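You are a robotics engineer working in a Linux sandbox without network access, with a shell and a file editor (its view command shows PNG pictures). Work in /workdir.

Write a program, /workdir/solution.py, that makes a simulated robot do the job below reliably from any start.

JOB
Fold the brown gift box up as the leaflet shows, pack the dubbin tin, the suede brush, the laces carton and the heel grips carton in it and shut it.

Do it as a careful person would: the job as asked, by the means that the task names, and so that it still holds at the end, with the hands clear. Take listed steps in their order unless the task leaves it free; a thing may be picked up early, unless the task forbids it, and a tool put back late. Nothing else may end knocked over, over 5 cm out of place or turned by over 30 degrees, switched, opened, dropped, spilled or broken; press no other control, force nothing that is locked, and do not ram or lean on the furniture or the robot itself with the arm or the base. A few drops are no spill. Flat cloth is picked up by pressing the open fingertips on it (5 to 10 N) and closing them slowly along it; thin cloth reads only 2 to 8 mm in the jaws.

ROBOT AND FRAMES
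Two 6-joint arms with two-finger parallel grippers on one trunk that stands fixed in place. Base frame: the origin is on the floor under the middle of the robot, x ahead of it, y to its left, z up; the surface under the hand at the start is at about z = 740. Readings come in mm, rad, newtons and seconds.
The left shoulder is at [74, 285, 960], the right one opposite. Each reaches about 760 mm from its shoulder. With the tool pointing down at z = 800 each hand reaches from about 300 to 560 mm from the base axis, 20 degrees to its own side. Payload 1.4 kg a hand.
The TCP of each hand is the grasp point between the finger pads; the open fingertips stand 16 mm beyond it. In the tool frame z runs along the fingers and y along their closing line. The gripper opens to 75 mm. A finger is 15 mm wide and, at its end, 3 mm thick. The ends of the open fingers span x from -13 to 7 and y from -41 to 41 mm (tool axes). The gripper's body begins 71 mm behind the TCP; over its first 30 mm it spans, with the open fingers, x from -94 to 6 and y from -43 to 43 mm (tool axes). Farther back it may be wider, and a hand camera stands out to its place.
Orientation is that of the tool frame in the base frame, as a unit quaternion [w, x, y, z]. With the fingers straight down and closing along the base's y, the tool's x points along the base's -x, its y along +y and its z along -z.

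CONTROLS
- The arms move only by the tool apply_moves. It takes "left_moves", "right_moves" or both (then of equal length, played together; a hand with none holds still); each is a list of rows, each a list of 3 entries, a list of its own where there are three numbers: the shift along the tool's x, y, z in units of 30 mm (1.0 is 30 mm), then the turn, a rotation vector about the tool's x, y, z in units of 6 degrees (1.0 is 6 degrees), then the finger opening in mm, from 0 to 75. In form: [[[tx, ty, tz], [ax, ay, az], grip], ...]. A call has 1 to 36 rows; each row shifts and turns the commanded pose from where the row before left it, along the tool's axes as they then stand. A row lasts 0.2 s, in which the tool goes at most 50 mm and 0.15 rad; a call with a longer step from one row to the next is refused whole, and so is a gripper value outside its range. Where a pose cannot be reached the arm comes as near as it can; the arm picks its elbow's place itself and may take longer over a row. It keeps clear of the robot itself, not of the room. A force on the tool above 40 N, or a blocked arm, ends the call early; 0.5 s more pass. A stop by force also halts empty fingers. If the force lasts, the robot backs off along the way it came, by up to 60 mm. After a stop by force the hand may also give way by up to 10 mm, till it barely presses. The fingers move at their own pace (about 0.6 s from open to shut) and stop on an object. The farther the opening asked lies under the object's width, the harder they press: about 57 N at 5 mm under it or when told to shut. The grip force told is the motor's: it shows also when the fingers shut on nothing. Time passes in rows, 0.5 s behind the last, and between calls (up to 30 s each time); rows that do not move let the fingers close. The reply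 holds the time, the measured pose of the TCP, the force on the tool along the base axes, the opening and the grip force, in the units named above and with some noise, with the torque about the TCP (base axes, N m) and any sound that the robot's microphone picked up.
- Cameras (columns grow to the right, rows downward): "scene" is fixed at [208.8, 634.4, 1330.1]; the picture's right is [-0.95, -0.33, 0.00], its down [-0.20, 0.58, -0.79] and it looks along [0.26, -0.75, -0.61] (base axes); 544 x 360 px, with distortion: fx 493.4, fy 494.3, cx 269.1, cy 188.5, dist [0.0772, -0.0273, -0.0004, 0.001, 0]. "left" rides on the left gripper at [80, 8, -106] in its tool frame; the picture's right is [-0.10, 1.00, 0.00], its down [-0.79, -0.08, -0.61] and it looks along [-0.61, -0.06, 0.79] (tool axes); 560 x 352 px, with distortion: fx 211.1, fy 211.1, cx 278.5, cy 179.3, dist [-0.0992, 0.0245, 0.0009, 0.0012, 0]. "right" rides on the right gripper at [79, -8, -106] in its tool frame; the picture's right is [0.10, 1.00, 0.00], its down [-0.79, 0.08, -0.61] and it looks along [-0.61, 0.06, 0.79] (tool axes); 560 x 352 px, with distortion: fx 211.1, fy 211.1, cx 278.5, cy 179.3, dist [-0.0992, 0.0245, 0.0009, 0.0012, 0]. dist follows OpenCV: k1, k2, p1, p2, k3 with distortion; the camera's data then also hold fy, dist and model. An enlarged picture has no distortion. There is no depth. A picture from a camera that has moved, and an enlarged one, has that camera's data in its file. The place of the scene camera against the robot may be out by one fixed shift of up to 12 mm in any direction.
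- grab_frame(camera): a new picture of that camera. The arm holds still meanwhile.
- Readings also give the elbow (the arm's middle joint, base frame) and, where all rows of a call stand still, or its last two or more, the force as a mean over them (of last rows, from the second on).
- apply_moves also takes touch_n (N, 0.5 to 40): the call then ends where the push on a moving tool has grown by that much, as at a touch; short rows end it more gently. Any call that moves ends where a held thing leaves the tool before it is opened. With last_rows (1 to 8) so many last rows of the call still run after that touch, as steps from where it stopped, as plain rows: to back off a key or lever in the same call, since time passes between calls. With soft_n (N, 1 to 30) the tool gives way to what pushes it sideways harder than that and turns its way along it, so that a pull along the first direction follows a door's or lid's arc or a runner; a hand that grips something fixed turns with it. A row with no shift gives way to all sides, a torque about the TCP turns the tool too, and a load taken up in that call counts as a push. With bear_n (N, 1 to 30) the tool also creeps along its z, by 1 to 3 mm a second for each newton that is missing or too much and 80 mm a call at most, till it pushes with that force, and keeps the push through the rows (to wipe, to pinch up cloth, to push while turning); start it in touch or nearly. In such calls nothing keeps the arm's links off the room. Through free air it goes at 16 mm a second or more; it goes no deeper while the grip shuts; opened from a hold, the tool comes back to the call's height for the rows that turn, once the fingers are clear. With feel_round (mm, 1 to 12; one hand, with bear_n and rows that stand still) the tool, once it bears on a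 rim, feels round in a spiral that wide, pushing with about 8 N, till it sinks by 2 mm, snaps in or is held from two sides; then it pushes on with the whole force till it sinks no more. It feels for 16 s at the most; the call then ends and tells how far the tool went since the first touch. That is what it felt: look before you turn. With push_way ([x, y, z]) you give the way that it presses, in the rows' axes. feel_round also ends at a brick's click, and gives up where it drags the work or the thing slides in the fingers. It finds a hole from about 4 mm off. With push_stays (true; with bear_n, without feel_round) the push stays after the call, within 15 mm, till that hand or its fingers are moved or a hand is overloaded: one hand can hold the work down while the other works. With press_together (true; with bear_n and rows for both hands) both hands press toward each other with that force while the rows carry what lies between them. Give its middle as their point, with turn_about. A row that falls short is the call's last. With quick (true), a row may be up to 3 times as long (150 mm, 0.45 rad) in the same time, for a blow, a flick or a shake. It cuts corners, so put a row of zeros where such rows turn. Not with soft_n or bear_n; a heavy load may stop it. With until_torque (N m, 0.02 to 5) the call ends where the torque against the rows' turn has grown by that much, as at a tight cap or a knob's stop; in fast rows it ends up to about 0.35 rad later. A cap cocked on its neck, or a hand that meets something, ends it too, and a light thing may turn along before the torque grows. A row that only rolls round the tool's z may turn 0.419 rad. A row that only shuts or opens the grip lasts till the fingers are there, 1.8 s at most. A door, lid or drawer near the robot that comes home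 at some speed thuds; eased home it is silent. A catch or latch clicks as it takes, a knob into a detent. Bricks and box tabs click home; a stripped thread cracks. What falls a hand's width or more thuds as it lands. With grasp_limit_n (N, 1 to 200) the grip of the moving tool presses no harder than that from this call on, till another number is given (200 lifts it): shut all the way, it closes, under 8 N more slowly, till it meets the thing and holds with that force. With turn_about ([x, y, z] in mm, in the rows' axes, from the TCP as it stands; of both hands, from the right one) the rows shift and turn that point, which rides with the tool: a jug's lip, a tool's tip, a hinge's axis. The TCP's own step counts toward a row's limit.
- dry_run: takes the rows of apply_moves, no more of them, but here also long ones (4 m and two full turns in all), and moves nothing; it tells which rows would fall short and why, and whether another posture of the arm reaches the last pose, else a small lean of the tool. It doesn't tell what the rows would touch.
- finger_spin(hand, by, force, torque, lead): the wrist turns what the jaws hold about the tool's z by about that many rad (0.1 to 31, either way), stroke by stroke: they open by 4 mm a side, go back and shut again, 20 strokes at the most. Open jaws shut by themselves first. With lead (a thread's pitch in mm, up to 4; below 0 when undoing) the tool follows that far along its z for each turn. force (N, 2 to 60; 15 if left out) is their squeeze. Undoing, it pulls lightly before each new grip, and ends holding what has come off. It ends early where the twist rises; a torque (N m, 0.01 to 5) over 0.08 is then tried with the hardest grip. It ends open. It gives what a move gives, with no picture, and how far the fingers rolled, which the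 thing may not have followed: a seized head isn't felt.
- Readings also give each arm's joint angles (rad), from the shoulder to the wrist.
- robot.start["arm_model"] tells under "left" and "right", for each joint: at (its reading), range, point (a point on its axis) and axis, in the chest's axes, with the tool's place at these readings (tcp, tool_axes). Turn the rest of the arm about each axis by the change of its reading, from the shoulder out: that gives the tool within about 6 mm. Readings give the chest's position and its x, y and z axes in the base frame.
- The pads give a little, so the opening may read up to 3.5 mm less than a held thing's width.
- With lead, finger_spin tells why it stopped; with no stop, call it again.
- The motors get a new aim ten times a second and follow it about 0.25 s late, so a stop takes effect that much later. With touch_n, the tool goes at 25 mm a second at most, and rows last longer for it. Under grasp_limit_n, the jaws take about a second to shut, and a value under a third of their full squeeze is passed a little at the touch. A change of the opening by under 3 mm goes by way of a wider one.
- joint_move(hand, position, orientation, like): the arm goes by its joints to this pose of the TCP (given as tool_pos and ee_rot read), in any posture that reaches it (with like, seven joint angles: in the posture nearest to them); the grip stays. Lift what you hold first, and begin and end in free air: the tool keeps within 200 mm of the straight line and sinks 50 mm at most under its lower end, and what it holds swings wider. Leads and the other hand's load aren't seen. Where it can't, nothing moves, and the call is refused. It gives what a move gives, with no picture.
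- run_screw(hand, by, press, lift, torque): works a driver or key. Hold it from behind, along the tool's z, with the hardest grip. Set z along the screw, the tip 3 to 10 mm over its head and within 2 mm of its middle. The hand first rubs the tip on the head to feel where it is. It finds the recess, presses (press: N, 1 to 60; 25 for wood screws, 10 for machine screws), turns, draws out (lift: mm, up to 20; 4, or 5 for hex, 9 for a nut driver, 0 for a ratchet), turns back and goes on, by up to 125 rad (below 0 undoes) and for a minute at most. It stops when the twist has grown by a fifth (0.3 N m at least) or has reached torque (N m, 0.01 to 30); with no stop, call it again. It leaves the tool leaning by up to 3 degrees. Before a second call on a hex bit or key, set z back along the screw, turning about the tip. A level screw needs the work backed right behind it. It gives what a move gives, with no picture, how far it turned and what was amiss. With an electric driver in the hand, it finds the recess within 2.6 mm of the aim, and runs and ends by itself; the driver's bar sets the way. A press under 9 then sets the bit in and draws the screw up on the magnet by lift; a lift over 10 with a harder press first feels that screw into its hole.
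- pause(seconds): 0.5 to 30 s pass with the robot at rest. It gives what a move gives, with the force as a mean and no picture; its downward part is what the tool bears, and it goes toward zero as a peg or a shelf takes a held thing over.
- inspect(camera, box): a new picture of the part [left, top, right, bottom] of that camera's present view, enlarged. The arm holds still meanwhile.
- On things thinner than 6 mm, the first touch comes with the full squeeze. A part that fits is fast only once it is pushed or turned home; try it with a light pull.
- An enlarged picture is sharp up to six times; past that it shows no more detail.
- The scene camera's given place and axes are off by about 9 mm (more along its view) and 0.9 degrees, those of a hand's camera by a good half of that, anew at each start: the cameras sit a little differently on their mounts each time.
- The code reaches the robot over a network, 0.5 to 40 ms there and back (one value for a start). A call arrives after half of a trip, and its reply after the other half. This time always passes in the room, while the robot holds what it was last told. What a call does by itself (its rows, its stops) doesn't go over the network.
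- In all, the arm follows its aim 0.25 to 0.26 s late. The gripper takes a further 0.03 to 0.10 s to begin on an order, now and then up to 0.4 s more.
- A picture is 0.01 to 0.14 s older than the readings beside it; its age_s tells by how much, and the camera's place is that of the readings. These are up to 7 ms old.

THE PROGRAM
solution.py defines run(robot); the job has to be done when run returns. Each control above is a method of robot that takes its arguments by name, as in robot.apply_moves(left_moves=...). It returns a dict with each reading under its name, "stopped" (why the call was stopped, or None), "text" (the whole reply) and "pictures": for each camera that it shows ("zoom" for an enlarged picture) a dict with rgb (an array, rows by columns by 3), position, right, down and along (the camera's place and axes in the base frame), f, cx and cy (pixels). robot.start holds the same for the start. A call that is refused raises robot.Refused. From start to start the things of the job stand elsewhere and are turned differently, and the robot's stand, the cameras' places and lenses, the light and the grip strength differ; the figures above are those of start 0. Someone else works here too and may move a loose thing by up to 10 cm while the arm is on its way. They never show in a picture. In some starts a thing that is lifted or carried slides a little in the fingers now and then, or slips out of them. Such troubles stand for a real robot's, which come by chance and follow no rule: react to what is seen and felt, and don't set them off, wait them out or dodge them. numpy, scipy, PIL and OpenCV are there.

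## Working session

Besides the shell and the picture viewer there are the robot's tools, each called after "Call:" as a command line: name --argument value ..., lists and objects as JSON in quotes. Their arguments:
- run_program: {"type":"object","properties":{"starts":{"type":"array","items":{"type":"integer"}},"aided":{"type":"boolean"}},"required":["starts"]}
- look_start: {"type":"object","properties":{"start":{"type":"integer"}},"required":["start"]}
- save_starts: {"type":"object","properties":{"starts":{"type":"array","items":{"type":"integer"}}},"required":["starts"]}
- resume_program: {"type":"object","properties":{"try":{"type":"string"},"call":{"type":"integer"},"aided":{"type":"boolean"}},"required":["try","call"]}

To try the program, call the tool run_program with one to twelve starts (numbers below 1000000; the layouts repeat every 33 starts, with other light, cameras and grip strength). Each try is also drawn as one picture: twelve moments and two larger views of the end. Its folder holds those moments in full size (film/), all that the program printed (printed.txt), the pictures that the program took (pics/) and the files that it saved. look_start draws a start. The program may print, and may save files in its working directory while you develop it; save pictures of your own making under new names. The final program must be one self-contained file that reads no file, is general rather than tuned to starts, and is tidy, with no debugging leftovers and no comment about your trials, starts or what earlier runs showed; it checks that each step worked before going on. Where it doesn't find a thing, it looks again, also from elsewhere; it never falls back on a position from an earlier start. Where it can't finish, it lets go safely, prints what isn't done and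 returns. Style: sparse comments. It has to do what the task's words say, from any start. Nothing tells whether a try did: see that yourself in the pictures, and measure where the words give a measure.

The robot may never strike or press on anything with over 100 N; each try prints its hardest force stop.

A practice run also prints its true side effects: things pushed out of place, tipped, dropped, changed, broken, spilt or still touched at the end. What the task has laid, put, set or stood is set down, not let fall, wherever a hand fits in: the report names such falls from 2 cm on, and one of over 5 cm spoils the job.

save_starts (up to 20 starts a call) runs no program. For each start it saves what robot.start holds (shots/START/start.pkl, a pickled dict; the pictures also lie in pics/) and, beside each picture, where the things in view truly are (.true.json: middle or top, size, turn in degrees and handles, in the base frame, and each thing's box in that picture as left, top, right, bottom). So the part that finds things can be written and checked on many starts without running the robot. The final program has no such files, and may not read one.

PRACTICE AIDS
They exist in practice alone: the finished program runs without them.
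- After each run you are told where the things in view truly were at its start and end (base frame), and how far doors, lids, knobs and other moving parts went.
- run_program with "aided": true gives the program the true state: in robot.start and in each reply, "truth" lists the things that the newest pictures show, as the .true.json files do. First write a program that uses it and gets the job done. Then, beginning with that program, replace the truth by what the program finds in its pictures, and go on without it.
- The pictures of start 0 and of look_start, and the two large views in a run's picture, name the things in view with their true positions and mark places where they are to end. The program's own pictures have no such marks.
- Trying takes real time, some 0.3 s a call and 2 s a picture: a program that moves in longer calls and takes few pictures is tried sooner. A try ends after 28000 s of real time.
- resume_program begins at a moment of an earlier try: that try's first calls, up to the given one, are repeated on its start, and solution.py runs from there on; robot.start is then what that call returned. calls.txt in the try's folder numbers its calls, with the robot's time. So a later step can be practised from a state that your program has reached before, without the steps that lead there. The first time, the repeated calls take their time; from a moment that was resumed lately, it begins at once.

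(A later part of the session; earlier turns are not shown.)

Call:
run_program --starts '[131,132,133,134,158,151,160,138,143,147]' --aided true

```text
start 131: the program ran to its end; ended at 1418 s after 766 calls; force stops 1, the hardest at 40 N; side effects: none; picture: runs/083_start131/film.png
truly, at the start (base frame, mm): brown gift box middle [447.0, -130.0, 741.0], turned -77.0 degrees; dubbin tin middle [362.0, 111.0, 751.0], turned 128.0 degrees; brown gift box inside top [449.0, -129.0, 743.0], turned -77.0 degrees; suede brush middle [521.0, 172.0, 753.0], turned 3.0 degrees; laces carton middle [552.0, -444.0, 749.0], turned -10.0 degrees; heel grips carton middle [334.0, -438.0, 749.0], turned 42.0 degrees; brown gift box inner wall middle [313.0, -162.0, 741.0], turned to 0.0 degrees (shut 90.0, open 0.0); brown gift box wall top middle [336.0, -156.0, 741.0], turned to -0.0 degrees (shut 90.0, open 0.0); brown gift box right front ear middle [387.0, -270.0, 741.0], turned to -0.0 degrees (shut 90.0, open 0.0); brown gift box front wall middle [360.0, -150.0, 741.0], turned to -0.0 degrees (shut 90.0, open 0.0); brown gift box left front ear middle [330.0, -31.0, 741.0], turned to -0.0 degrees (shut 90.0, open 0.0); brown gift box right side middle [476.0, -249.0, 741.0], turned to 0.0 degrees (shut 90.0, open 0.0); brown gift box left side middle [419.0, -10.0, 741.0], turned to 0.0 degrees (shut 90.0, open 0.0); skate wheel middle [342.0, 277.0, 776.0], turned 0.0 degrees; brown gift box left back ear middle [505.0, 10.0, 741.0], turned to 0.0 degrees (shut 90.0, open 0.0); brown gift box right back ear middle [562.0, -229.0, 741.0], turned to 0.0 degrees (shut 90.0, open 0.0)
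truly, at the end (base frame, mm): brown gift box middle [456.0, 75.0, 741.0], turned 175.0 degrees; dubbin tin middle [405.0, 110.0, 754.0], turned 126.0 degrees; brown gift box inside top [456.0, 73.0, 743.0], turned 175.0 degrees; suede brush middle [498.0, 106.0, 756.0], turned 3.0 degrees; laces carton middle [419.0, 71.0, 752.0], turned 20.0 degrees; heel grips carton middle [494.0, 73.0, 752.0], turned -177.0 degrees; brown gift box wall top middle [461.0, 139.0, 785.0], turned to 90.3 degrees (shut 90.0, open 0.0); brown gift box inner wall middle [461.0, 135.0, 763.0], turned to 88.8 degrees (shut 90.0, open 0.0); brown gift box front wall middle [461.0, 142.0, 763.0], turned to 89.3 degrees (shut 90.0, open 0.0); brown gift box right side middle [354.0, 83.0, 763.0], turned to 89.3 degrees (shut 90.0, open 0.0); brown gift box left side middle [557.0, 66.0, 763.0], turned to 89.3 degrees (shut 90.0, open 0.0); brown gift box back wall middle [449.0, -7.0, 758.0], turned to 49.5 degrees (shut 90.0, open 0.0); brown gift box right back ear middle [373.0, 15.0, 763.0], turned to 86.0 degrees (shut 90.0, open 0.0); brown gift box lid middle [447.0, -34.0, 835.0], turned to 28.5 degrees (shut 90.0, open 0.0); brown gift box left back ear middle [528.0, 3.0, 763.0], turned to 86.0 degrees (shut 90.0, open 0.0); brown gift box right lid wing middle [352.0, -11.0, 841.0], turned to 92.6 degrees (shut 90.0, open 0.0)
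truly, parts that move: brown gift box inner wall turns from 90 (shut) to 0 (open) degrees: 0 at the start, -1.4 to 109.1 on the way, 88.8 at the end; brown gift box wall top turns from 90 (shut) to 0 (open) degrees: -0 at the start, -0.5 to 98.4 on the way, 90.3 at the end; brown gift box right front ear turns from 90 (shut) to 0 (open) degrees: -0 at the start, -8.8 to 143.4 on the way, 89.5 at the end; brown gift box front wall turns from 90 (shut) to 0 (open) degrees: -0 at the start, -1.8 to 93.9 on the way, 89.3 at the end; brown gift box left front ear turns from 90 (shut) to 0 (open) degrees: -0 at the start, -8.5 to 118.9 on the way, 89.5 at the end; brown gift box right side turns from 90 (shut) to 0 (open) degrees: 0 at the start, 0 to 138.6 on the way, 89.3 at the end; brown gift box left side turns from 90 (shut) to 0 (open) degrees: 0 at the start, 0 to 138.7 on the way, 89.3 at the end; brown gift box left back ear turns from 90 (shut) to 0 (open) degrees: 0 at the start, -8.4 to 138.9 on the way, 86 at the end
TROUBLE in shut-lid 763 Trouble('gave up')

start 132: the program ran to its end; ended at 1194 s after 618 calls; force stops 0; side effects: none; picture: runs/083_start132/film.png
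truly, at the start (base frame, mm): brown gift box middle [367.0, -118.0, 741.0], turned -68.0 degrees; dubbin tin middle [206.0, 142.0, 751.0], turned -173.0 degrees; brown gift box inside top [369.0, -118.0, 743.0], turned -68.0 degrees; suede brush middle [353.0, 160.0, 753.0], turned -151.0 degrees; laces carton middle [397.0, -375.0, 749.0], turned -166.0 degrees; heel grips carton middle [220.0, -340.0, 749.0], turned -87.0 degrees; brown gift box left side middle [321.0, -4.0, 741.0], turned to 0.0 degrees (shut 90.0, open 0.0); brown gift box left front ear middle [237.0, -39.0, 741.0], turned to -0.0 degrees (shut 90.0, open 0.0); brown gift box left back ear middle [404.0, 29.0, 741.0], turned to 0.0 degrees (shut 90.0, open 0.0); brown gift box right front ear middle [329.0, -267.0, 741.0], turned to -0.0 degrees (shut 90.0, open 0.0); brown gift box front wall middle [285.0, -152.0, 741.0], turned to -0.0 degrees (shut 90.0, open 0.0); brown gift box wall top middle [262.0, -161.0, 741.0], turned to -0.0 degrees (shut 90.0, open 0.0); brown gift box inner wall middle [239.0, -170.0, 741.0], turned to 0.0 degrees (shut 90.0, open 0.0); brown gift box left lid wing middle [488.0, 52.0, 741.0], turned to 0.0 degrees (shut 90.0, open 0.0); brown gift box back wall middle [450.0, -85.0, 741.0], turned to -0.0 degrees (shut 90.0, open 0.0); brown gift box right side middle [414.0, -233.0, 741.0], turned to 0.0 degrees (shut 90.0, open 0.0)
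truly, at the end (base frame, mm): brown gift box middle [401.0, 26.0, 741.0], turned 168.0 degrees; dubbin tin middle [206.0, 142.0, 751.0], turned -173.0 degrees; brown gift box inside top [401.0, 24.0, 743.0], turned 168.0 degrees; suede brush middle [445.0, 39.0, 756.0], turned 167.0 degrees; laces carton middle [359.0, 7.0, 752.0], turned 169.0 degrees; heel grips carton middle [429.0, -12.0, 761.0], turned -13.0 degrees; skate wheel middle [242.0, 377.0, 776.0], turned 0.0 degrees; brown gift box right side middle [302.0, 47.0, 763.0], turned to 89.3 degrees (shut 90.0, open 0.0); brown gift box right front ear middle [341.0, 104.0, 763.0], turned to 89.5 degrees (shut 90.0, open 0.0); thumb nut middle [323.0, 362.0, 756.0], turned -90.0 degrees; skate wheel middle [242.0, 457.0, 776.0], turned 0.0 degrees; yellow cone cushion middle [323.0, 417.0, 754.0], turned -90.0 degrees; toe stop middle [385.0, 362.0, 769.0], turned -90.0 degrees; brown gift box right back ear middle [312.0, -23.0, 763.0], turned to 85.6 degrees (shut 90.0, open 0.0); parts board middle [363.0, 417.0, 759.0], turned -90.0 degrees; blue barrel cushion middle [323.0, 472.0, 754.0], turned -90.0 degrees
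truly, parts that move: brown gift box left side turns from 90 (shut) to 0 (open) degrees: 0 at the start, 0 to 142.3 on the way, 89.3 at the end; brown gift box left front ear turns from 90 (shut) to 0 (open) degrees: -0 at the start, -17.9 to 139.4 on the way, 89.5 at the end; brown gift box left back ear turns from 90 (shut) to 0 (open) degrees: 0 at the start, -17.9 to 140.6 on the way, 85.5 at the end; brown gift box right front ear turns from 90 (shut) to 0 (open) degrees: -0 at the start, -14.6 to 143 on the way, 89.5 at the end; brown gift box front wall turns from 90 (shut) to 0 (open) degrees: -0 at the start, -1.3 to 94.6 on the way, 89.3 at the end; brown gift box wall top turns from 90 (shut) to 0 (open) degrees: -0 at the start, -0.3 to 98.7 on the way, 92 at the end; brown gift box inner wall turns from 90 (shut) to 0 (open) degrees: 0 at the start, -0.4 to 109.4 on the way, 87.1 at the end; brown gift box left lid wing turns from 90 (shut) to 0 (open) degrees: 0 at the start, 0 to 153.4 on the way, 91.6 at the end
TROUBLE in pack-dubbin-tin 615 Trouble('gave up')

start 133: the program ran to its end; ended at 1348 s after 741 calls; force stops 3, the hardest at 40 N; side effects: none; picture: runs/083_start133/film.png
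truly, at the start (base frame, mm): brown gift box middle [412.0, -178.0, 741.0], turned -98.0 degrees; dubbin tin middle [428.0, 94.0, 751.0], turned -77.0 degrees; brown gift box inside top [413.0, -178.0, 743.0], turned -98.0 degrees; suede brush middle [614.0, 142.0, 753.0], turned -20.0 degrees; laces carton middle [355.0, -383.0, 749.0], turned -26.0 degrees; heel grips carton middle [452.0, -408.0, 749.0], turned 116.0 degrees; skate wheel middle [342.0, 407.0, 776.0], turned 0.0 degrees; skate wheel middle [342.0, 327.0, 776.0], turned 0.0 degrees; brown gift box right front ear middle [304.0, -287.0, 741.0], turned to -0.0 degrees (shut 90.0, open 0.0); yellow cone cushion middle [423.0, 367.0, 754.0], turned -90.0 degrees; blue barrel cushion middle [423.0, 422.0, 754.0], turned -90.0 degrees; thumb nut middle [423.0, 312.0, 756.0], turned -90.0 degrees; brown gift box right side middle [394.0, -300.0, 741.0], turned to 0.0 degrees (shut 90.0, open 0.0); brown gift box inner wall middle [274.0, -158.0, 741.0], turned to -0.0 degrees (shut 90.0, open 0.0); brown gift box wall top middle [299.0, -162.0, 741.0], turned to -0.0 degrees (shut 90.0, open 0.0); brown gift box front wall middle [323.0, -165.0, 741.0], turned to -0.0 degrees (shut 90.0, open 0.0)
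truly, at the end (base frame, mm): brown gift box middle [423.0, -2.0, 741.0], turned 167.0 degrees; dubbin tin middle [379.0, 29.0, 754.0], turned -89.0 degrees; brown gift box inside top [422.0, -3.0, 743.0], turned 167.0 degrees; suede brush middle [476.0, 23.0, 756.0], turned -13.0 degrees; laces carton middle [371.0, -27.0, 752.0], turned -12.0 degrees; heel grips carton middle [453.0, -40.0, 752.0], turned 167.0 degrees; skate wheel middle [342.0, 327.0, 776.0], turned 0.0 degrees; skate wheel middle [342.0, 407.0, 776.0], turned 0.0 degrees; thumb nut middle [423.0, 312.0, 756.0], turned -90.0 degrees; yellow cone cushion middle [423.0, 367.0, 754.0], turned -90.0 degrees; blue barrel cushion middle [423.0, 422.0, 754.0], turned -90.0 degrees; parts board middle [463.0, 367.0, 759.0], turned -90.0 degrees; toe stop middle [485.0, 312.0, 769.0], turned -90.0 degrees; cushion washer middle [488.0, 367.0, 760.0], turned -90.0 degrees; cushion washer middle [488.0, 422.0, 760.0], turned -90.0 degrees; brown gift box right front ear middle [364.0, 78.0, 763.0], turned to 89.5 degrees (shut 90.0, open 0.0)
truly, parts that move: brown gift box right front ear turns from 90 (shut) to 0 (open) degrees: -0 at the start, -18.1 to 141.9 on the way, 89.5 at the end; brown gift box right side turns from 90 (shut) to 0 (open) degrees: 0 at the start, 0 to 142.4 on the way, 89.1 at the end; brown gift box inner wall turns from 90 (shut) to 0 (open) degrees: -0 at the start, -0.2 to 111.5 on the way, 88.6 at the end; brown gift box wall top turns from 90 (shut) to 0 (open) degrees: -0 at the start, -0.4 to 97.8 on the way, 90.5 at the end; brown gift box front wall turns from 90 (shut) to 0 (open) degrees: -0 at the start, -2.3 to 93.7 on the way, 89.3 at the end; brown gift box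 back wall turns from 90 (shut) to 0 (open) degrees: -0 at the start, -0.5 to 90.6 on the way, 86.3 at the end; brown gift box right back ear turns from 90 (shut) to 0 (open) degrees: 0 at the start, -18.1 to 143.6 on the way, 89.2 at the end; brown gift box lid turns from 90 (shut) to 0 (open) degrees: -0 at the start, -0.2 to 89.2 on the way, 86.5 at the end
ALL DONE 741 1671

start 134: the program ran to its end; ended at 1554 s after 872 calls; force stops 0; side effects: none; picture: runs/083_start134/film.png
truly, at the start (base frame, mm): brown gift box middle [529.0, 11.0, 741.0], turned 100.0 degrees; dubbin tin middle [568.0, 205.0, 751.0], turned 102.0 degrees; brown gift box inside top [528.0, 11.0, 743.0], turned 100.0 degrees; suede brush middle [381.0, 218.0, 753.0], turned -1.0 degrees; laces carton middle [486.0, -385.0, 749.0], turned 43.0 degrees; heel grips carton middle [382.0, -383.0, 749.0], turned -152.0 degrees; skate wheel middle [392.0, 407.0, 776.0], turned 0.0 degrees; skate wheel middle [392.0, 327.0, 776.0], turned 0.0 degrees; brown gift box left lid wing middle [374.0, -130.0, 741.0], turned to 0.0 degrees (shut 90.0, open 0.0); brown gift box lid flap middle [280.0, -31.0, 741.0], turned to -0.0 degrees (shut 90.0, open 0.0); blue barrel cushion middle [473.0, 422.0, 754.0], turned -90.0 degrees; brown gift box lid middle [358.0, -18.0, 741.0], turned to 0.0 degrees (shut 90.0, open 0.0); yellow cone cushion middle [473.0, 367.0, 754.0], turned -90.0 degrees; brown gift box left back ear middle [462.0, -125.0, 741.0], turned to 0.0 degrees (shut 90.0, open 0.0); thumb nut middle [473.0, 312.0, 756.0], turned -90.0 degrees; brown gift box back wall middle [441.0, -4.0, 741.0], turned to -0.0 degrees (shut 90.0, open 0.0)
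truly, at the end (base frame, mm): brown gift box middle [450.0, 118.0, 741.0], turned 180.0 degrees; dubbin tin middle [397.0, 150.0, 754.0], turned 75.0 degrees; brown gift box inside top [450.0, 116.0, 743.0], turned 180.0 degrees; suede brush middle [485.0, 141.0, 756.0], turned 2.0 degrees; laces carton middle [413.0, 168.0, 780.0], turned 0.0 degrees; heel grips carton middle [496.0, 133.0, 787.0], turned 178.0 degrees; skate wheel middle [392.0, 327.0, 776.0], turned 0.0 degrees; skate wheel middle [392.0, 407.0, 776.0], turned 0.0 degrees; yellow cone cushion middle [473.0, 367.0, 754.0], turned -90.0 degrees; thumb nut middle [473.0, 312.0, 756.0], turned -90.0 degrees; blue barrel cushion middle [473.0, 422.0, 754.0], turned -90.0 degrees; brown gift box wall top middle [450.0, 183.0, 784.0], turned to 92.2 degrees (shut 90.0, open 0.0); brown gift box right side middle [348.0, 118.0, 763.0], turned to 89.6 degrees (shut 90.0, open 0.0); brown gift box front wall middle [450.0, 186.0, 763.0], turned to 89.3 degrees (shut 90.0, open 0.0); brown gift box inner wall middle [450.0, 179.0, 763.0], turned to 86.8 degrees (shut 90.0, open 0.0); parts board middle [513.0, 367.0, 759.0], turned -90.0 degrees
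truly, parts that move: brown gift box left lid wing turns from 90 (shut) to 0 (open) degrees: 0 at the start, 0 to 152 on the way, 90.5 at the end; brown gift box lid flap turns from 90 (shut) to 0 (open) degrees: -0 at the start, -0 to 103.6 on the way, 48.1 at the end; brown gift box lid turns from 90 (shut) to 0 (open) degrees: 0 at the start, -0.3 to 60.9 on the way, 29.6 at the end; brown gift box left back ear turns from 90 (shut) to 0 (open) degrees: 0 at the start, -6.5 to 140.3 on the way, 86.4 at the end; brown gift box back wall turns from 90 (shut) to 0 (open) degrees: -0 at the start, -0.4 to 90.6 on the way, 49.8 at the end; brown gift box right back ear turns from 90 (shut) to 0 (open) degrees: 0 at the start, -8.8 to 143.3 on the way, 86.4 at the end; brown gift box right side turns from 90 (shut) to 0 (open) degrees: 0 at the start, 0 to 138.6 on the way, 89.6 at the end; brown gift box right lid wing turns from 90 (shut) to 0 (open) degrees: 0 at the start, 0 to 156.1 on the way, 93.3 at the end
ALL DONE 872 2007

start 158: the program ran to its end; ended at 1511 s after 841 calls; force stops 1, the hardest at 46 N; side effects: none; picture: runs/083_start158/film.png
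truly, at the start (base frame, mm): brown gift box middle [333.0, -115.0, 741.0], turned 131.0 degrees; dubbin tin middle [196.0, 86.0, 751.0], turned -36.0 degrees; brown gift box inside top [332.0, -117.0, 743.0], turned 131.0 degrees; suede brush middle [342.0, 179.0, 753.0], turned 11.0 degrees; laces carton middle [412.0, -417.0, 749.0], turned 113.0 degrees; heel grips carton middle [548.0, -384.0, 749.0], turned 53.0 degrees; brown gift box right side middle [253.0, -22.0, 741.0], turned to 0.0 degrees (shut 90.0, open 0.0); brown gift box right front ear middle [322.0, 37.0, 741.0], turned to -0.0 degrees (shut 90.0, open 0.0); brown gift box right back ear middle [186.0, -80.0, 741.0], turned to 0.0 degrees (shut 90.0, open 0.0); brown gift box front wall middle [401.0, -57.0, 741.0], turned to -0.0 degrees (shut 90.0, open 0.0); brown gift box left lid wing middle [273.0, -316.0, 741.0], turned to 0.0 degrees (shut 90.0, open 0.0); brown gift box wall top middle [419.0, -41.0, 741.0], turned to -0.0 degrees (shut 90.0, open 0.0); brown gift box left back ear middle [345.0, -266.0, 741.0], turned to 0.0 degrees (shut 90.0, open 0.0); brown gift box inner wall middle [438.0, -25.0, 741.0], turned to -0.0 degrees (shut 90.0, open 0.0); brown gift box back wall middle [265.0, -174.0, 741.0], turned to -0.0 degrees (shut 90.0, open 0.0); brown gift box left side middle [413.0, -209.0, 741.0], turned to 0.0 degrees (shut 90.0, open 0.0)
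truly, at the end (base frame, mm): brown gift box middle [410.0, -48.0, 741.0], turned 174.0 degrees; dubbin tin middle [195.0, 87.0, 751.0], turned -37.0 degrees; brown gift box inside top [410.0, -50.0, 743.0], turned 174.0 degrees; suede brush middle [449.0, -29.0, 756.0], turned -6.0 degrees; laces carton middle [366.0, -76.0, 752.0], turned 175.0 degrees; heel grips carton middle [453.0, -81.0, 752.0], turned -5.0 degrees; brown gift box right front ear middle [342.0, 24.0, 763.0], turned to 89.5 degrees (shut 90.0, open 0.0); brown gift box right side middle [308.0, -38.0, 763.0], turned to 89.2 degrees (shut 90.0, open 0.0); brown gift box lid flap middle [393.0, -215.0, 888.0], turned to 56.0 degrees (shut 90.0, open 0.0); skate wheel middle [242.0, 277.0, 776.0], turned 0.0 degrees; brown gift box right lid wing middle [300.0, -162.0, 834.0], turned to 86.9 degrees (shut 90.0, open 0.0); thumb nut middle [323.0, 262.0, 756.0], turned -90.0 degrees; brown gift box lid middle [396.0, -183.0, 822.0], turned to 7.9 degrees (shut 90.0, open 0.0); brown gift box wall top middle [416.0, 16.0, 785.0], turned to 90.0 degrees (shut 90.0, open 0.0); brown gift box front wall middle [417.0, 20.0, 763.0], turned to 89.3 degrees (shut 90.0, open 0.0); brown gift box inner wall middle [416.0, 12.0, 763.0], turned to 89.0 degrees (shut 90.0, open 0.0)
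truly, parts that move: brown gift box right side turns from 90 (shut) to 0 (open) degrees: 0 at the start, 0 to 138 on the way, 89.2 at the end; brown gift box right front ear turns from 90 (shut) to 0 (open) degrees: -0 at the start, -7.4 to 143.1 on the way, 89.5 at the end; brown gift box right back ear turns from 90 (shut) to 0 (open) degrees: 0 at the start, -7.4 to 142.3 on the way, 85.4 at the end; brown gift box front wall turns from 90 (shut) to 0 (open) degrees: -0 at the start, -2.4 to 96.3 on the way, 89.3 at the end; brown gift box left lid wing turns from 90 (shut) to 0 (open) degrees: 0 at the start, 0 to 157.7 on the way, 94.3 at the end; brown gift box wall top turns from 90 (shut) to 0 (open) degrees: -0 at the start, -0.3 to 98.2 on the way, 90 at the end; brown gift box left back ear turns from 90 (shut) to 0 (open) degrees: 0 at the start, -9.6 to 140.5 on the way, 85.4 at the end; brown gift box inner wall turns from 90 (shut) to 0 (open) degrees: -0 at the start, -1.4 to 110.2 on the way, 89 at the end
TROUBLE in pack-dubbin-tin 838 Trouble('gave up')

start 151: the program ran to its end; ended at 1206 s after 637 calls; force stops 1, the hardest at 40 N; side effects: gift on the floor; picture: runs/083_start151/film.png
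truly, at the start (base frame, mm): brown gift box middle [490.0, -194.0, 741.0], turned -5.0 degrees; dubbin tin middle [630.0, 124.0, 751.0], turned 20.0 degrees; brown gift box inside top [490.0, -192.0, 743.0], turned -5.0 degrees; suede brush middle [402.0, 135.0, 753.0], turned 39.0 degrees; laces carton middle [365.0, -421.0, 749.0], turned 116.0 degrees; heel grips carton middle [582.0, -402.0, 749.0], turned 9.0 degrees; skate wheel middle [392.0, 407.0, 776.0], turned 0.0 degrees; skate wheel middle [392.0, 327.0, 776.0], turned 0.0 degrees; brown gift box left front ear middle [360.0, -275.0, 741.0], turned to -0.0 degrees (shut 90.0, open 0.0); yellow cone cushion middle [473.0, 367.0, 754.0], turned -90.0 degrees; blue barrel cushion middle [473.0, 422.0, 754.0], turned -90.0 degrees; brown gift box left side middle [367.0, -184.0, 741.0], turned to 0.0 degrees (shut 90.0, open 0.0); thumb nut middle [473.0, 312.0, 756.0], turned -90.0 degrees; parts board middle [513.0, 367.0, 759.0], turned -90.0 degrees; brown gift box left back ear middle [375.0, -96.0, 741.0], turned to 0.0 degrees (shut 90.0, open 0.0); toe stop middle [535.0, 312.0, 769.0], turned -90.0 degrees
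truly, at the end (base frame, mm): brown gift box middle [230.0, -235.0, 2.0], turned -120.0 degrees; dubbin tin middle [630.0, 124.0, 751.0], turned 20.0 degrees; brown gift box inside top [231.0, -235.0, 3.0], turned -120.0 degrees; suede brush middle [404.0, 174.0, 753.0], turned 2.0 degrees; laces carton middle [365.0, -421.0, 749.0], turned 116.0 degrees; heel grips carton middle [582.0, -402.0, 749.0], turned 9.0 degrees; skate wheel middle [392.0, 327.0, 776.0], turned 0.0 degrees; skate wheel middle [392.0, 407.0, 776.0], turned 0.0 degrees; yellow cone cushion middle [473.0, 367.0, 754.0], turned -90.0 degrees; thumb nut middle [473.0, 312.0, 756.0], turned -90.0 degrees; blue barrel cushion middle [473.0, 422.0, 754.0], turned -90.0 degrees; parts board middle [513.0, 367.0, 759.0], turned -90.0 degrees; toe stop middle [535.0, 312.0, 769.0], turned -90.0 degrees; cushion washer middle [538.0, 367.0, 760.0], turned -90.0 degrees; cushion washer middle [538.0, 422.0, 760.0], turned -90.0 degrees; red skate truck middle [614.0, 367.0, 771.0], turned -90.0 degrees
truly, parts that move: brown gift box left front ear turns from 90 (shut) to 0 (open) degrees: -0 at the start, -8.6 to 171 on the way, 89.5 at the end; brown gift box left side turns from 90 (shut) to 0 (open) degrees: 0 at the start, 0 to 139 on the way, 89.1 at the end; brown gift box left back ear turns from 90 (shut) to 0 (open) degrees: 0 at the start, -8.6 to 140.5 on the way, 83 at the end; brown gift box front wall turns from 90 (shut) to 0 (open) degrees: -0 at the start, -3.4 to 104.7 on the way, 89.3 at the end; brown gift box wall top turns from 90 (shut) to 0 (open) degrees: -0 at the start, -0.4 to 115.1 on the way, 90.3 at the end; brown gift box inner wall turns from 90 (shut) to 0 (open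) degrees: 0 at the start, 0 to 109.8 on the way, 88.8 at the end; brown gift box back wall turns from 90 (shut) to 0 (open) degrees: -0 at the start, -0.9 to 0.9 on the way, -0.9 at the end; brown gift box right side turns from 90 (shut) to 0 (open) degrees: 0 at the start, 0 to 141.1 on the way, 89.1 at the end
TROUBLE in fold-right-wing-up 634 Trouble('gave up')

start 160: the program ran to its end; ended at 1210 s after 630 calls; force stops 0; side effects: none; picture: runs/083_start160/film.png
truly, at the start (base frame, mm): brown gift box middle [334.0, -35.0, 741.0], turned -94.0 degrees; dubbin tin middle [380.0, 232.0, 751.0], turned -138.0 degrees; brown gift box inside top [335.0, -35.0, 743.0], turned -94.0 degrees; suede brush middle [488.0, 201.0, 753.0], turned 70.0 degrees; laces carton middle [273.0, -274.0, 749.0], turned 149.0 degrees; heel grips carton middle [516.0, -327.0, 749.0], turned 12.0 degrees; brown gift box right side middle [325.0, -158.0, 741.0], turned to 0.0 degrees (shut 90.0, open 0.0); brown gift box right back ear middle [413.0, -164.0, 741.0], turned to 0.0 degrees (shut 90.0, open 0.0); skate wheel middle [242.0, 457.0, 776.0], turned 0.0 degrees; brown gift box right front ear middle [234.0, -151.0, 741.0], turned to -0.0 degrees (shut 90.0, open 0.0); skate wheel middle [242.0, 377.0, 776.0], turned 0.0 degrees; blue barrel cushion middle [323.0, 472.0, 754.0], turned -90.0 degrees; yellow cone cushion middle [323.0, 417.0, 754.0], turned -90.0 degrees; thumb nut middle [323.0, 362.0, 756.0], turned -90.0 degrees; toe stop middle [385.0, 362.0, 769.0], turned -90.0 degrees; cushion washer middle [388.0, 417.0, 760.0], turned -90.0 degrees
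truly, at the end (base frame, mm): brown gift box middle [400.0, 31.0, 741.0], turned 169.0 degrees; dubbin tin middle [408.0, 245.0, 751.0], turned -138.0 degrees; brown gift box inside top [400.0, 29.0, 743.0], turned 169.0 degrees; suede brush middle [479.0, 255.0, 753.0], turned 92.0 degrees; laces carton middle [196.0, -279.0, 749.0], turned 146.0 degrees; heel grips carton middle [516.0, -327.0, 749.0], turned 12.0 degrees; brown gift box lid flap middle [369.0, -128.0, 892.0], turned to 56.0 degrees (shut 90.0, open 0.0); brown gift box wall top middle [413.0, 94.0, 785.0], turned to 89.9 degrees (shut 90.0, open 0.0); brown gift box inner wall middle [412.0, 90.0, 763.0], turned to 89.2 degrees (shut 90.0, open 0.0); brown gift box front wall middle [414.0, 97.0, 763.0], turned to 89.3 degrees (shut 90.0, open 0.0); brown gift box right lid wing middle [282.0, -69.0, 836.0], turned to 91.7 degrees (shut 90.0, open 0.0); brown gift box left front ear middle [486.0, 79.0, 763.0], turned to 89.5 degrees (shut 90.0, open 0.0); brown gift box left side middle [500.0, 11.0, 763.0], turned to 89.0 degrees (shut 90.0, open 0.0); brown gift box lid middle [374.0, -99.0, 825.0], turned to 8.1 degrees (shut 90.0, open 0.0); brown gift box left back ear middle [463.0, -49.0, 763.0], turned to 85.5 degrees (shut 90.0, open 0.0); brown gift box back wall middle [384.0, -50.0, 757.0], turned to 47.2 degrees (shut 90.0, open 0.0)
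truly, parts that move: brown gift box right side turns from 90 (shut) to 0 (open) degrees: 0 at the start, 0 to 139.8 on the way, 89.1 at the end; brown gift box right back ear turns from 90 (shut) to 0 (open) degrees: 0 at the start, -11.4 to 143 on the way, 84.2 at the end; brown gift box right front ear turns from 90 (shut) to 0 (open) degrees: -0 at the start, -11.5 to 142.3 on the way, 89.5 at the end; brown gift box left back ear turns from 90 (shut) to 0 (open) degrees: 0 at the start, -10.1 to 139.8 on the way, 85.5 at the end; brown gift box left side turns from 90 (shut) to 0 (open) degrees: 0 at the start, 0 to 139.9 on the way, 89 at the end; brown gift box right lid wing turns from 90 (shut) to 0 (open) degrees: 0 at the start, 0 to 153.7 on the way, 91.7 at the end; brown gift box left lid wing turns from 90 (shut) to 0 (open) degrees: 0 at the start, 0 to 140.8 on the way, 83.6 at the end; brown gift box back wall turns from 90 (shut) to 0 (open) degrees: -0 at the start, -1.6 to 90.6 on the way, 47.2 at the end
TROUBLE in pack-laces-carton 627 Trouble('gave up')

start 138: the program ran to its end; ended at 257 s after 119 calls; force stops 0; side effects: none; picture: runs/083_start138/film.png
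truly, at the start (base frame, mm): brown gift box middle [420.0, -76.0, 741.0], turned -69.0 degrees; dubbin tin middle [352.0, 140.0, 751.0], turned -108.0 degrees; brown gift box inside top [422.0, -75.0, 743.0], turned -69.0 degrees; suede brush middle [625.0, 228.0, 753.0], turned 65.0 degrees; laces carton middle [377.0, -354.0, 749.0], turned 65.0 degrees; heel grips carton middle [508.0, -269.0, 749.0], turned 80.0 degrees; brown gift box left side middle [375.0, 39.0, 741.0], turned to 0.0 degrees (shut 90.0, open 0.0); brown gift box left front ear middle [290.0, 5.0, 741.0], turned to -0.0 degrees (shut 90.0, open 0.0); brown gift box inner wall middle [291.0, -127.0, 741.0], turned to 0.0 degrees (shut 90.0, open 0.0); brown gift box wall top middle [314.0, -118.0, 741.0], turned to -0.0 degrees (shut 90.0, open 0.0); brown gift box front wall middle [337.0, -109.0, 741.0], turned to -0.0 degrees (shut 90.0, open 0.0); brown gift box left back ear middle [458.0, 71.0, 741.0], turned to 0.0 degrees (shut 90.0, open 0.0); brown gift box right front ear middle [380.0, -224.0, 741.0], turned to -0.0 degrees (shut 90.0, open 0.0); brown gift box right side middle [465.0, -191.0, 741.0], turned to 0.0 degrees (shut 90.0, open 0.0); brown gift box left lid wing middle [543.0, 93.0, 741.0], turned to 0.0 degrees (shut 90.0, open 0.0); brown gift box back wall middle [503.0, -43.0, 741.0], turned to -0.0 degrees (shut 90.0, open 0.0)
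truly, at the end (base frame, mm): brown gift box middle [420.0, -76.0, 741.0], turned -69.0 degrees; dubbin tin middle [352.0, 140.0, 751.0], turned -108.0 degrees; brown gift box inside top [422.0, -75.0, 743.0], turned -69.0 degrees; suede brush middle [625.0, 228.0, 753.0], turned 65.0 degrees; laces carton middle [377.0, -354.0, 749.0], turned 65.0 degrees; heel grips carton middle [508.0, -269.0, 749.0], turned 80.0 degrees; brown gift box left front ear middle [290.0, 5.0, 741.0], turned to -0.0 degrees (shut 90.0, open 0.0); brown gift box left side middle [375.0, 39.0, 741.0], turned to 0.0 degrees (shut 90.0, open 0.0); brown gift box inner wall middle [291.0, -127.0, 741.0], turned to 0.0 degrees (shut 90.0, open 0.0); brown gift box wall top middle [314.0, -118.0, 741.0], turned to -0.0 degrees (shut 90.0, open 0.0); brown gift box front wall middle [337.0, -109.0, 741.0], turned to -0.0 degrees (shut 90.0, open 0.0); brown gift box right front ear middle [380.0, -224.0, 741.0], turned to -0.0 degrees (shut 90.0, open 0.0); brown gift box left back ear middle [458.0, 71.0, 741.0], turned to 0.0 degrees (shut 90.0, open 0.0); brown gift box right side middle [465.0, -191.0, 741.0], turned to 0.0 degrees (shut 90.0, open 0.0); brown gift box back wall middle [503.0, -43.0, 741.0], turned to -0.0 degrees (shut 90.0, open 0.0); brown gift box left lid wing middle [543.0, 93.0, 741.0], turned to 0.0 degrees (shut 90.0, open 0.0)
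truly, parts that move: brown gift box left side turns from 90 (shut) to 0 (open) degrees: 0 at the start, 0 to 0 on the way, 0 at the end; brown gift box left front ear turns from 90 (shut) to 0 (open) degrees: -0 at the start, -0 to -0 on the way, -0 at the end; brown gift box inner wall turns from 90 (shut) to 0 (open) degrees: 0 at the start, 0 to 0 on the way, 0 at the end; brown gift box wall top turns from 90 (shut) to 0 (open) degrees: -0 at the start, -0 to -0 on the way, -0 at the end; brown gift box front wall turns from 90 (shut) to 0 (open) degrees: -0 at the start, -0 to -0 on the way, -0 at the end; brown gift box left back ear turns from 90 (shut) to 0 (open) degrees: 0 at the start, 0 to 0 on the way, 0 at the end; brown gift box right front ear turns from 90 (shut) to 0 (open) degrees: -0 at the start, -0 to -0 on the way, -0 at the end; brown gift box right side turns from 90 (shut) to 0 (open) degrees: 0 at the start, 0 to 0 on the way, 0 at the end
TROUBLE in find-things 116 Trouble('gave up')

start 143: the program ran to its end; ended at 1330 s after 729 calls; force stops 0; side effects: none; picture: runs/083_start143/film.png
truly, at the start (base frame, mm): brown gift box middle [400.0, -72.0, 741.0], turned -73.0 degrees; dubbin tin middle [493.0, 233.0, 751.0], turned -117.0 degrees; brown gift box inside top [401.0, -71.0, 743.0], turned -73.0 degrees; suede brush middle [508.0, 144.0, 753.0], turned 1.0 degrees; laces carton middle [632.0, -300.0, 749.0], turned 87.0 degrees; heel grips carton middle [442.0, -303.0, 749.0], turned 159.0 degrees; brown gift box left side middle [364.0, 46.0, 741.0], turned to 0.0 degrees (shut 90.0, open 0.0); brown gift box left front ear middle [276.0, 19.0, 741.0], turned to -0.0 degrees (shut 90.0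, open 0.0); brown gift box left back ear middle [449.0, 72.0, 741.0], turned to 0.0 degrees (shut 90.0, open 0.0); brown gift box inner wall middle [267.0, -112.0, 741.0], turned to -0.0 degrees (shut 90.0, open 0.0); brown gift box wall top middle [290.0, -105.0, 741.0], turned to -0.0 degrees (shut 90.0, open 0.0); brown gift box front wall middle [314.0, -98.0, 741.0], turned to -0.0 degrees (shut 90.0, open 0.0); brown gift box right front ear middle [348.0, -216.0, 741.0], turned to -0.0 degrees (shut 90.0, open 0.0); brown gift box back wall middle [485.0, -45.0, 741.0], turned to -0.0 degrees (shut 90.0, open 0.0); brown gift box left lid wing middle [535.0, 88.0, 741.0], turned to 0.0 degrees (shut 90.0, open 0.0); brown gift box right side middle [436.0, -189.0, 741.0], turned to 0.0 degrees (shut 90.0, open 0.0)
truly, at the end (base frame, mm): brown gift box middle [417.0, 56.0, 741.0], turned 168.0 degrees; dubbin tin middle [368.0, 85.0, 754.0], turned -158.0 degrees; brown gift box inside top [417.0, 54.0, 743.0], turned 168.0 degrees; suede brush middle [465.0, 78.0, 756.0], turned -14.0 degrees; laces carton middle [369.0, 30.0, 752.0], turned 169.0 degrees; heel grips carton middle [447.0, 15.0, 752.0], turned 168.0 degrees; skate wheel middle [342.0, 377.0, 776.0], turned 0.0 degrees; thumb nut middle [423.0, 362.0, 756.0], turned -90.0 degrees; yellow cone cushion middle [423.0, 417.0, 754.0], turned -90.0 degrees; blue barrel cushion middle [423.0, 472.0, 754.0], turned -90.0 degrees; toe stop middle [485.0, 362.0, 769.0], turned -90.0 degrees; brown gift box right front ear middle [358.0, 135.0, 763.0], turned to 89.5 degrees (shut 90.0, open 0.0); parts board middle [463.0, 417.0, 759.0], turned -90.0 degrees; cushion washer middle [488.0, 417.0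, 760.0], turned -90.0 degrees; brown gift box right side middle [318.0, 78.0, 763.0], turned to 89.6 degrees (shut 90.0, open 0.0); cushion washer middle [488.0, 472.0, 760.0], turned -90.0 degrees
truly, parts that move: brown gift box left side turns from 90 (shut) to 0 (open) degrees: 0 at the start, 0 to 138.3 on the way, 89.6 at the end; brown gift box left front ear turns from 90 (shut) to 0 (open) degrees: -0 at the start, -8.1 to 139.1 on the way, 89.5 at the end; brown gift box left back ear turns from 90 (shut) to 0 (open) degrees: 0 at the start, -8.1 to 139.5 on the way, 89.3 at the end; brown gift box inner wall turns from 90 (shut) to 0 (open) degrees: -0 at the start, -0 to 110.1 on the way, 89.3 at the end; brown gift box wall top turns from 90 (shut) to 0 (open) degrees: -0 at the start, -0.3 to 98.7 on the way, 89.8 at the end; brown gift box front wall turns from 90 (shut) to 0 (open) degrees: -0 at the start, -2.7 to 94.4 on the way, 89.3 at the end; brown gift box right front ear turns from 90 (shut) to 0 (open) degrees: -0 at the start, -8.9 to 143 on the way, 89.5 at the end; brown gift box back wall turns from 90 (shut) to 0 (open) degrees: -0 at the start, -1.3 to 90.6 on the way, 87.2 at the end
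ALL DONE 729 1643

start 147: the program ran to its end; ended at 1493 s after 794 calls; force stops 1, the hardest at 40 N; side effects: none; picture: runs/083_start147/film.png
truly, at the start (base frame, mm): brown gift box middle [417.0, -44.0, 741.0], turned -120.0 degrees; dubbin tin middle [388.0, 156.0, 751.0], turned 110.0 degrees; brown gift box inside top [419.0, -45.0, 743.0], turned -120.0 degrees; suede brush middle [322.0, 272.0, 753.0], turned 172.0 degrees; laces carton middle [299.0, -256.0, 749.0], turned 114.0 degrees; heel grips carton middle [465.0, -339.0, 749.0], turned -133.0 degrees; brown gift box inner wall middle [297.0, 24.0, 742.0], turned to -0.0 degrees (shut 90.0, open 0.0); brown gift box left front ear middle [399.0, 108.0, 741.0], turned to -0.0 degrees (shut 90.0, open 0.0); brown gift box right side middle [356.0, -151.0, 741.0], turned to 0.0 degrees (shut 90.0, open 0.0); brown gift box wall top middle [318.0, 12.0, 741.0], turned to -0.0 degrees (shut 90.0, open 0.0); brown gift box front wall middle [340.0, 0.0, 741.0], turned to -0.0 degrees (shut 90.0, open 0.0); brown gift box right back ear middle [433.0, -195.0, 741.0], turned to 0.0 degrees (shut 90.0, open 0.0); brown gift box right front ear middle [277.0, -106.0, 741.0], turned to -0.0 degrees (shut 90.0, open 0.0); brown gift box left side middle [478.0, 63.0, 741.0], turned to 0.0 degrees (shut 90.0, open 0.0); brown gift box right lid wing middle [514.0, -230.0, 741.0], turned to 0.0 degrees (shut 90.0, open 0.0); brown gift box back wall middle [495.0, -89.0, 741.0], turned to 0.0 degrees (shut 90.0, open 0.0)
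truly, at the end (base frame, mm): brown gift box middle [434.0, 40.0, 741.0], turned 169.0 degrees; dubbin tin middle [385.0, 71.0, 754.0], turned 70.0 degrees; brown gift box inside top [434.0, 38.0, 743.0], turned 169.0 degrees; suede brush middle [474.0, 64.0, 756.0], turned 169.0 degrees; laces carton middle [388.0, 19.0, 752.0], turned 170.0 degrees; heel grips carton middle [461.0, 3.0, 752.0], turned 169.0 degrees; skate wheel middle [292.0, 377.0, 776.0], turned 0.0 degrees; thumb nut middle [373.0, 362.0, 756.0], turned -90.0 degrees; toe stop middle [435.0, 362.0, 769.0], turned -90.0 degrees; parts board middle [413.0, 417.0, 759.0], turned -90.0 degrees; cushion washer middle [438.0, 417.0, 760.0], turned -90.0 degrees; brown gift box right front ear middle [374.0, 118.0, 763.0], turned to 89.5 degrees (shut 90.0, open 0.0); red skate truck middle [514.0, 417.0, 771.0], turned -90.0 degrees; brown gift box right side middle [335.0, 60.0, 763.0], turned to 89.2 degrees (shut 90.0, open 0.0); brown gift box right lid wing middle [338.0, 55.0, 773.0], turned to 87.3 degrees (shut 90.0, open 0.0); brown gift box wall top middle [447.0, 103.0, 784.0], turned to 91.4 degrees (shut 90.0, open 0.0)
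truly, parts that move: brown gift box inner wall turns from 90 (shut) to 0 (open) degrees: -0 at the start, -1.4 to 109.9 on the way, 87.8 at the end; brown gift box left front ear turns from 90 (shut) to 0 (open) degrees: -0 at the start, -9.7 to 170.9 on the way, 89.5 at the end; brown gift box right side turns from 90 (shut) to 0 (open) degrees: 0 at the start, 0 to 139.6 on the way, 89.2 at the end; brown gift box wall top turns from 90 (shut) to 0 (open) degrees: -0 at the start, -0.4 to 121.8 on the way, 91.4 at the end; brown gift box front wall turns from 90 (shut) to 0 (open) degrees: -0 at the start, -1.6 to 104.6 on the way, 89.3 at the end; brown gift box right back ear turns from 90 (shut) to 0 (open) degrees: 0 at the start, -10.9 to 143.4 on the way, 89.3 at the end; brown gift box right front ear turns from 90 (shut) to 0 (open) degrees: -0 at the start, -11 to 170.8 on the way, 89.5 at the end; brown gift box left side turns from 90 (shut) to 0 (open) degrees: 0 at the start, 0 to 139 on the way, 89.2 at the end
ALL DONE 794 1883
```

```bash
cd /workdir; cp -r src src_v7; for s in 131 132 133 134 158 151 160 138 143 147; do echo "== $s"; grep -E "TROUBLE|^edge" runs/083_start$s/dev.txt | cut -c1-170 | uniq | head -14; done
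```

```text
== 131
edge [np.float64(235.0), np.float64(122.5), np.float64(242.5)]
TROUBLE 116 Trouble('stopped (right hand): the force on the tool passed its limit at 40 N (the readings are from after the ['fold_sides2355', 'fold_side2349', 'fold_up199
TROUBLE 690 Trouble('the left hand cannot reach') ['shut2339', 'lower_lid2274', 'do1671']
TROUBLE 695 Trouble('the box does not get to its place') ['recover2384', 'place_box2359', 'shift_box1834']
TROUBLE 725 Lost('the box does not look as it should') ['shut2339', 'lower_lid2278', 'look1725']
TROUBLE 748 Trouble('the box is not to be seen') ['recover2382', 'find_box1715']
TROUBLE 762 Lost('the box does not look as it should') ['shut2339', 'lower_lid2261', 'look1725']
== 132
edge [np.float64(132.5), np.float64(147.5)]
TROUBLE 591 Trouble('the right hand falls short') ['<lambda>2373', 'pack2242', 'stow2229']
TROUBLE 599 Trouble('no way to take the dubbin tin') ['<lambda>2373', 'pack2242', 'stow2229']
TROUBLE 604 Trouble('no way to take the dubbin tin') ['<lambda>2373', 'pack2242', 'stow2229']
TROUBLE 609 Trouble('no way to take the dubbin tin') ['<lambda>2373', 'pack2242', 'stow2229']
TROUBLE 614 Trouble('no way to take the dubbin tin') ['<lambda>2373', 'pack2242', 'stow2229']
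== 133
edge [np.float64(250.0), np.float64(112.5), np.float64(230.0), np.float64(247.5)]
== 134
edge [np.float64(280.0), np.float64(280.0)]
TROUBLE 477 Trouble("the ('wing', 1) does not come up") ['<lambda>2370', 'fold_up1999']
TROUBLE 795 Trouble('the left hand cannot reach') ['shut2339', 'lower_lid2274', 'do1671']
TROUBLE 825 Lost('the box does not look as it should') ['shut2339', 'lower_lid2278', 'look1725']
TROUBLE 848 Trouble('the box is not to be seen') ['recover2382', 'find_box1715']
TROUBLE 853 Trouble('the box does not get to its place') ['recover2384', 'place_box2359', 'shift_box1834']
== 158
TROUBLE 19 Trouble('the dubbin tin is not to be seen') ['survey1784', 'find_items1758']
edge [np.float64(145.0), np.float64(105.0), np.float64(150.0), np.float64(105.0)]
TROUBLE 447 Trouble('stopped in row 9 (right hand): the arm was blocked (hand on something outside); the commanded pose is ['<lambda>2370', 'fold_up1998', '<genexpr>1998'
TROUBLE 774 Trouble('the dubbin tin is not to be seen') ['<lambda>2373', 'pack2242', 'stow2229']
TROUBLE 806 Trouble('stopped in row 1 (left hand): the force on the tool passed its limit at 46 N (the readings are from a ['<lambda>2373', 'pack2242', 'stow2229']
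TROUBLE 814 Trouble('the left hand falls short') ['<lambda>2373', 'pack2242', 'stow2230']
TROUBLE 828 Trouble('the left hand falls short') ['<lambda>2373', 'pack2242', 'stow2230']
TROUBLE 837 Trouble('the left hand falls short') ['<lambda>2373', 'pack2242', 'stow2230']
== 151
edge [np.float64(120.0), np.float64(97.5), np.float64(240.0), np.float64(245.0), np.float64(255.0), np.float64(245.0)]
TROUBLE 311 Trouble('stopped (left hand): the force on the tool passed its limit at 40 N (the readings are from after the  ['fold_front_wall2112', 'fold_front2084', 'roll
TROUBLE 325 Lost('the box does not look as it should') ['fold_front_wall2112', 'fold_front2073', 'look1725']
TROUBLE 344 Lost('the box does not look as it should') ['fold_front_wall2112', 'fold_front2073', 'look1725']
TROUBLE 358 Lost('the box does not look as it should') ['fold_front_wall2112', 'fold_front2073', 'look1725']
TROUBLE 571 Lost('the box does not look as it should') ['<lambda>2370', 'fold_up1998', '<genexpr>1998']
TROUBLE 594 Trouble('the box is not to be seen') ['recover2382', 'find_box1715']
TROUBLE 602 Lost('the box does not look as it should') ['<lambda>2370', 'fold_up1998', '<genexpr>1998']
TROUBLE 625 Trouble('the box is not to be seen') ['recover2382', 'find_box1715']
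TROUBLE 633 Lost('the box does not look as it should') ['<lambda>2370', 'fold_up1998', '<genexpr>1998']
== 160
edge [np.float64(145.0), np.float64(150.0)]
TROUBLE 201 Trouble('no way to take the laces carton') ['place_box2359', 'shift_box1800', 'clear_way1862']
TROUBLE 606 Trouble('no way to take the laces carton') ['<lambda>2373', 'pack2242', 'stow2229']
TROUBLE 611 Trouble('no way to take the laces carton') ['<lambda>2373', 'pack2242', 'stow2229']
TROUBLE 616 Trouble('no way to take the laces carton') ['<lambda>2373', 'pack2242', 'stow2229']
TROUBLE 621 Trouble('no way to take the laces carton') ['<lambda>2373', 'pack2242', 'stow2229']
TROUBLE 626 Trouble('no way to take the laces carton') ['<lambda>2373', 'pack2242', 'stow2229']
== 138
TROUBLE 19 Trouble('the suede brush is not to be seen') ['survey1784', 'find_items1758']
TROUBLE 43 Trouble('the suede brush is not to be seen') ['survey1784', 'find_items1758']
TROUBLE 67 Trouble('the suede brush is not to be seen') ['survey1784', 'find_items1758']
TROUBLE 91 Trouble('the suede brush is not to be seen') ['survey1784', 'find_items1758']
TROUBLE 115 Trouble('the suede brush is not to be seen') ['survey1784', 'find_items1758']
== 143
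edge [np.float64(230.0), np.float64(90.0), np.float64(227.5)]
TROUBLE 665 Trouble('stopped in row 6 (right hand): the arm was blocked; the commanded pose is now the measured one') ['shut2339', 'tuck_flap2298', 'both2250']
TROUBLE 672 Trouble('the box does not get to its place') ['recover2384', 'place_box2359', 'shift_box1834']
== 147
edge [np.float64(185.0), np.float64(100.0)]
TROUBLE 426 Trouble('stopped (left hand): the force on the tool passed its limit at 40 N (the readings are from after the  ['fold_front_wall2112', 'fold_front2084', 'roll
```

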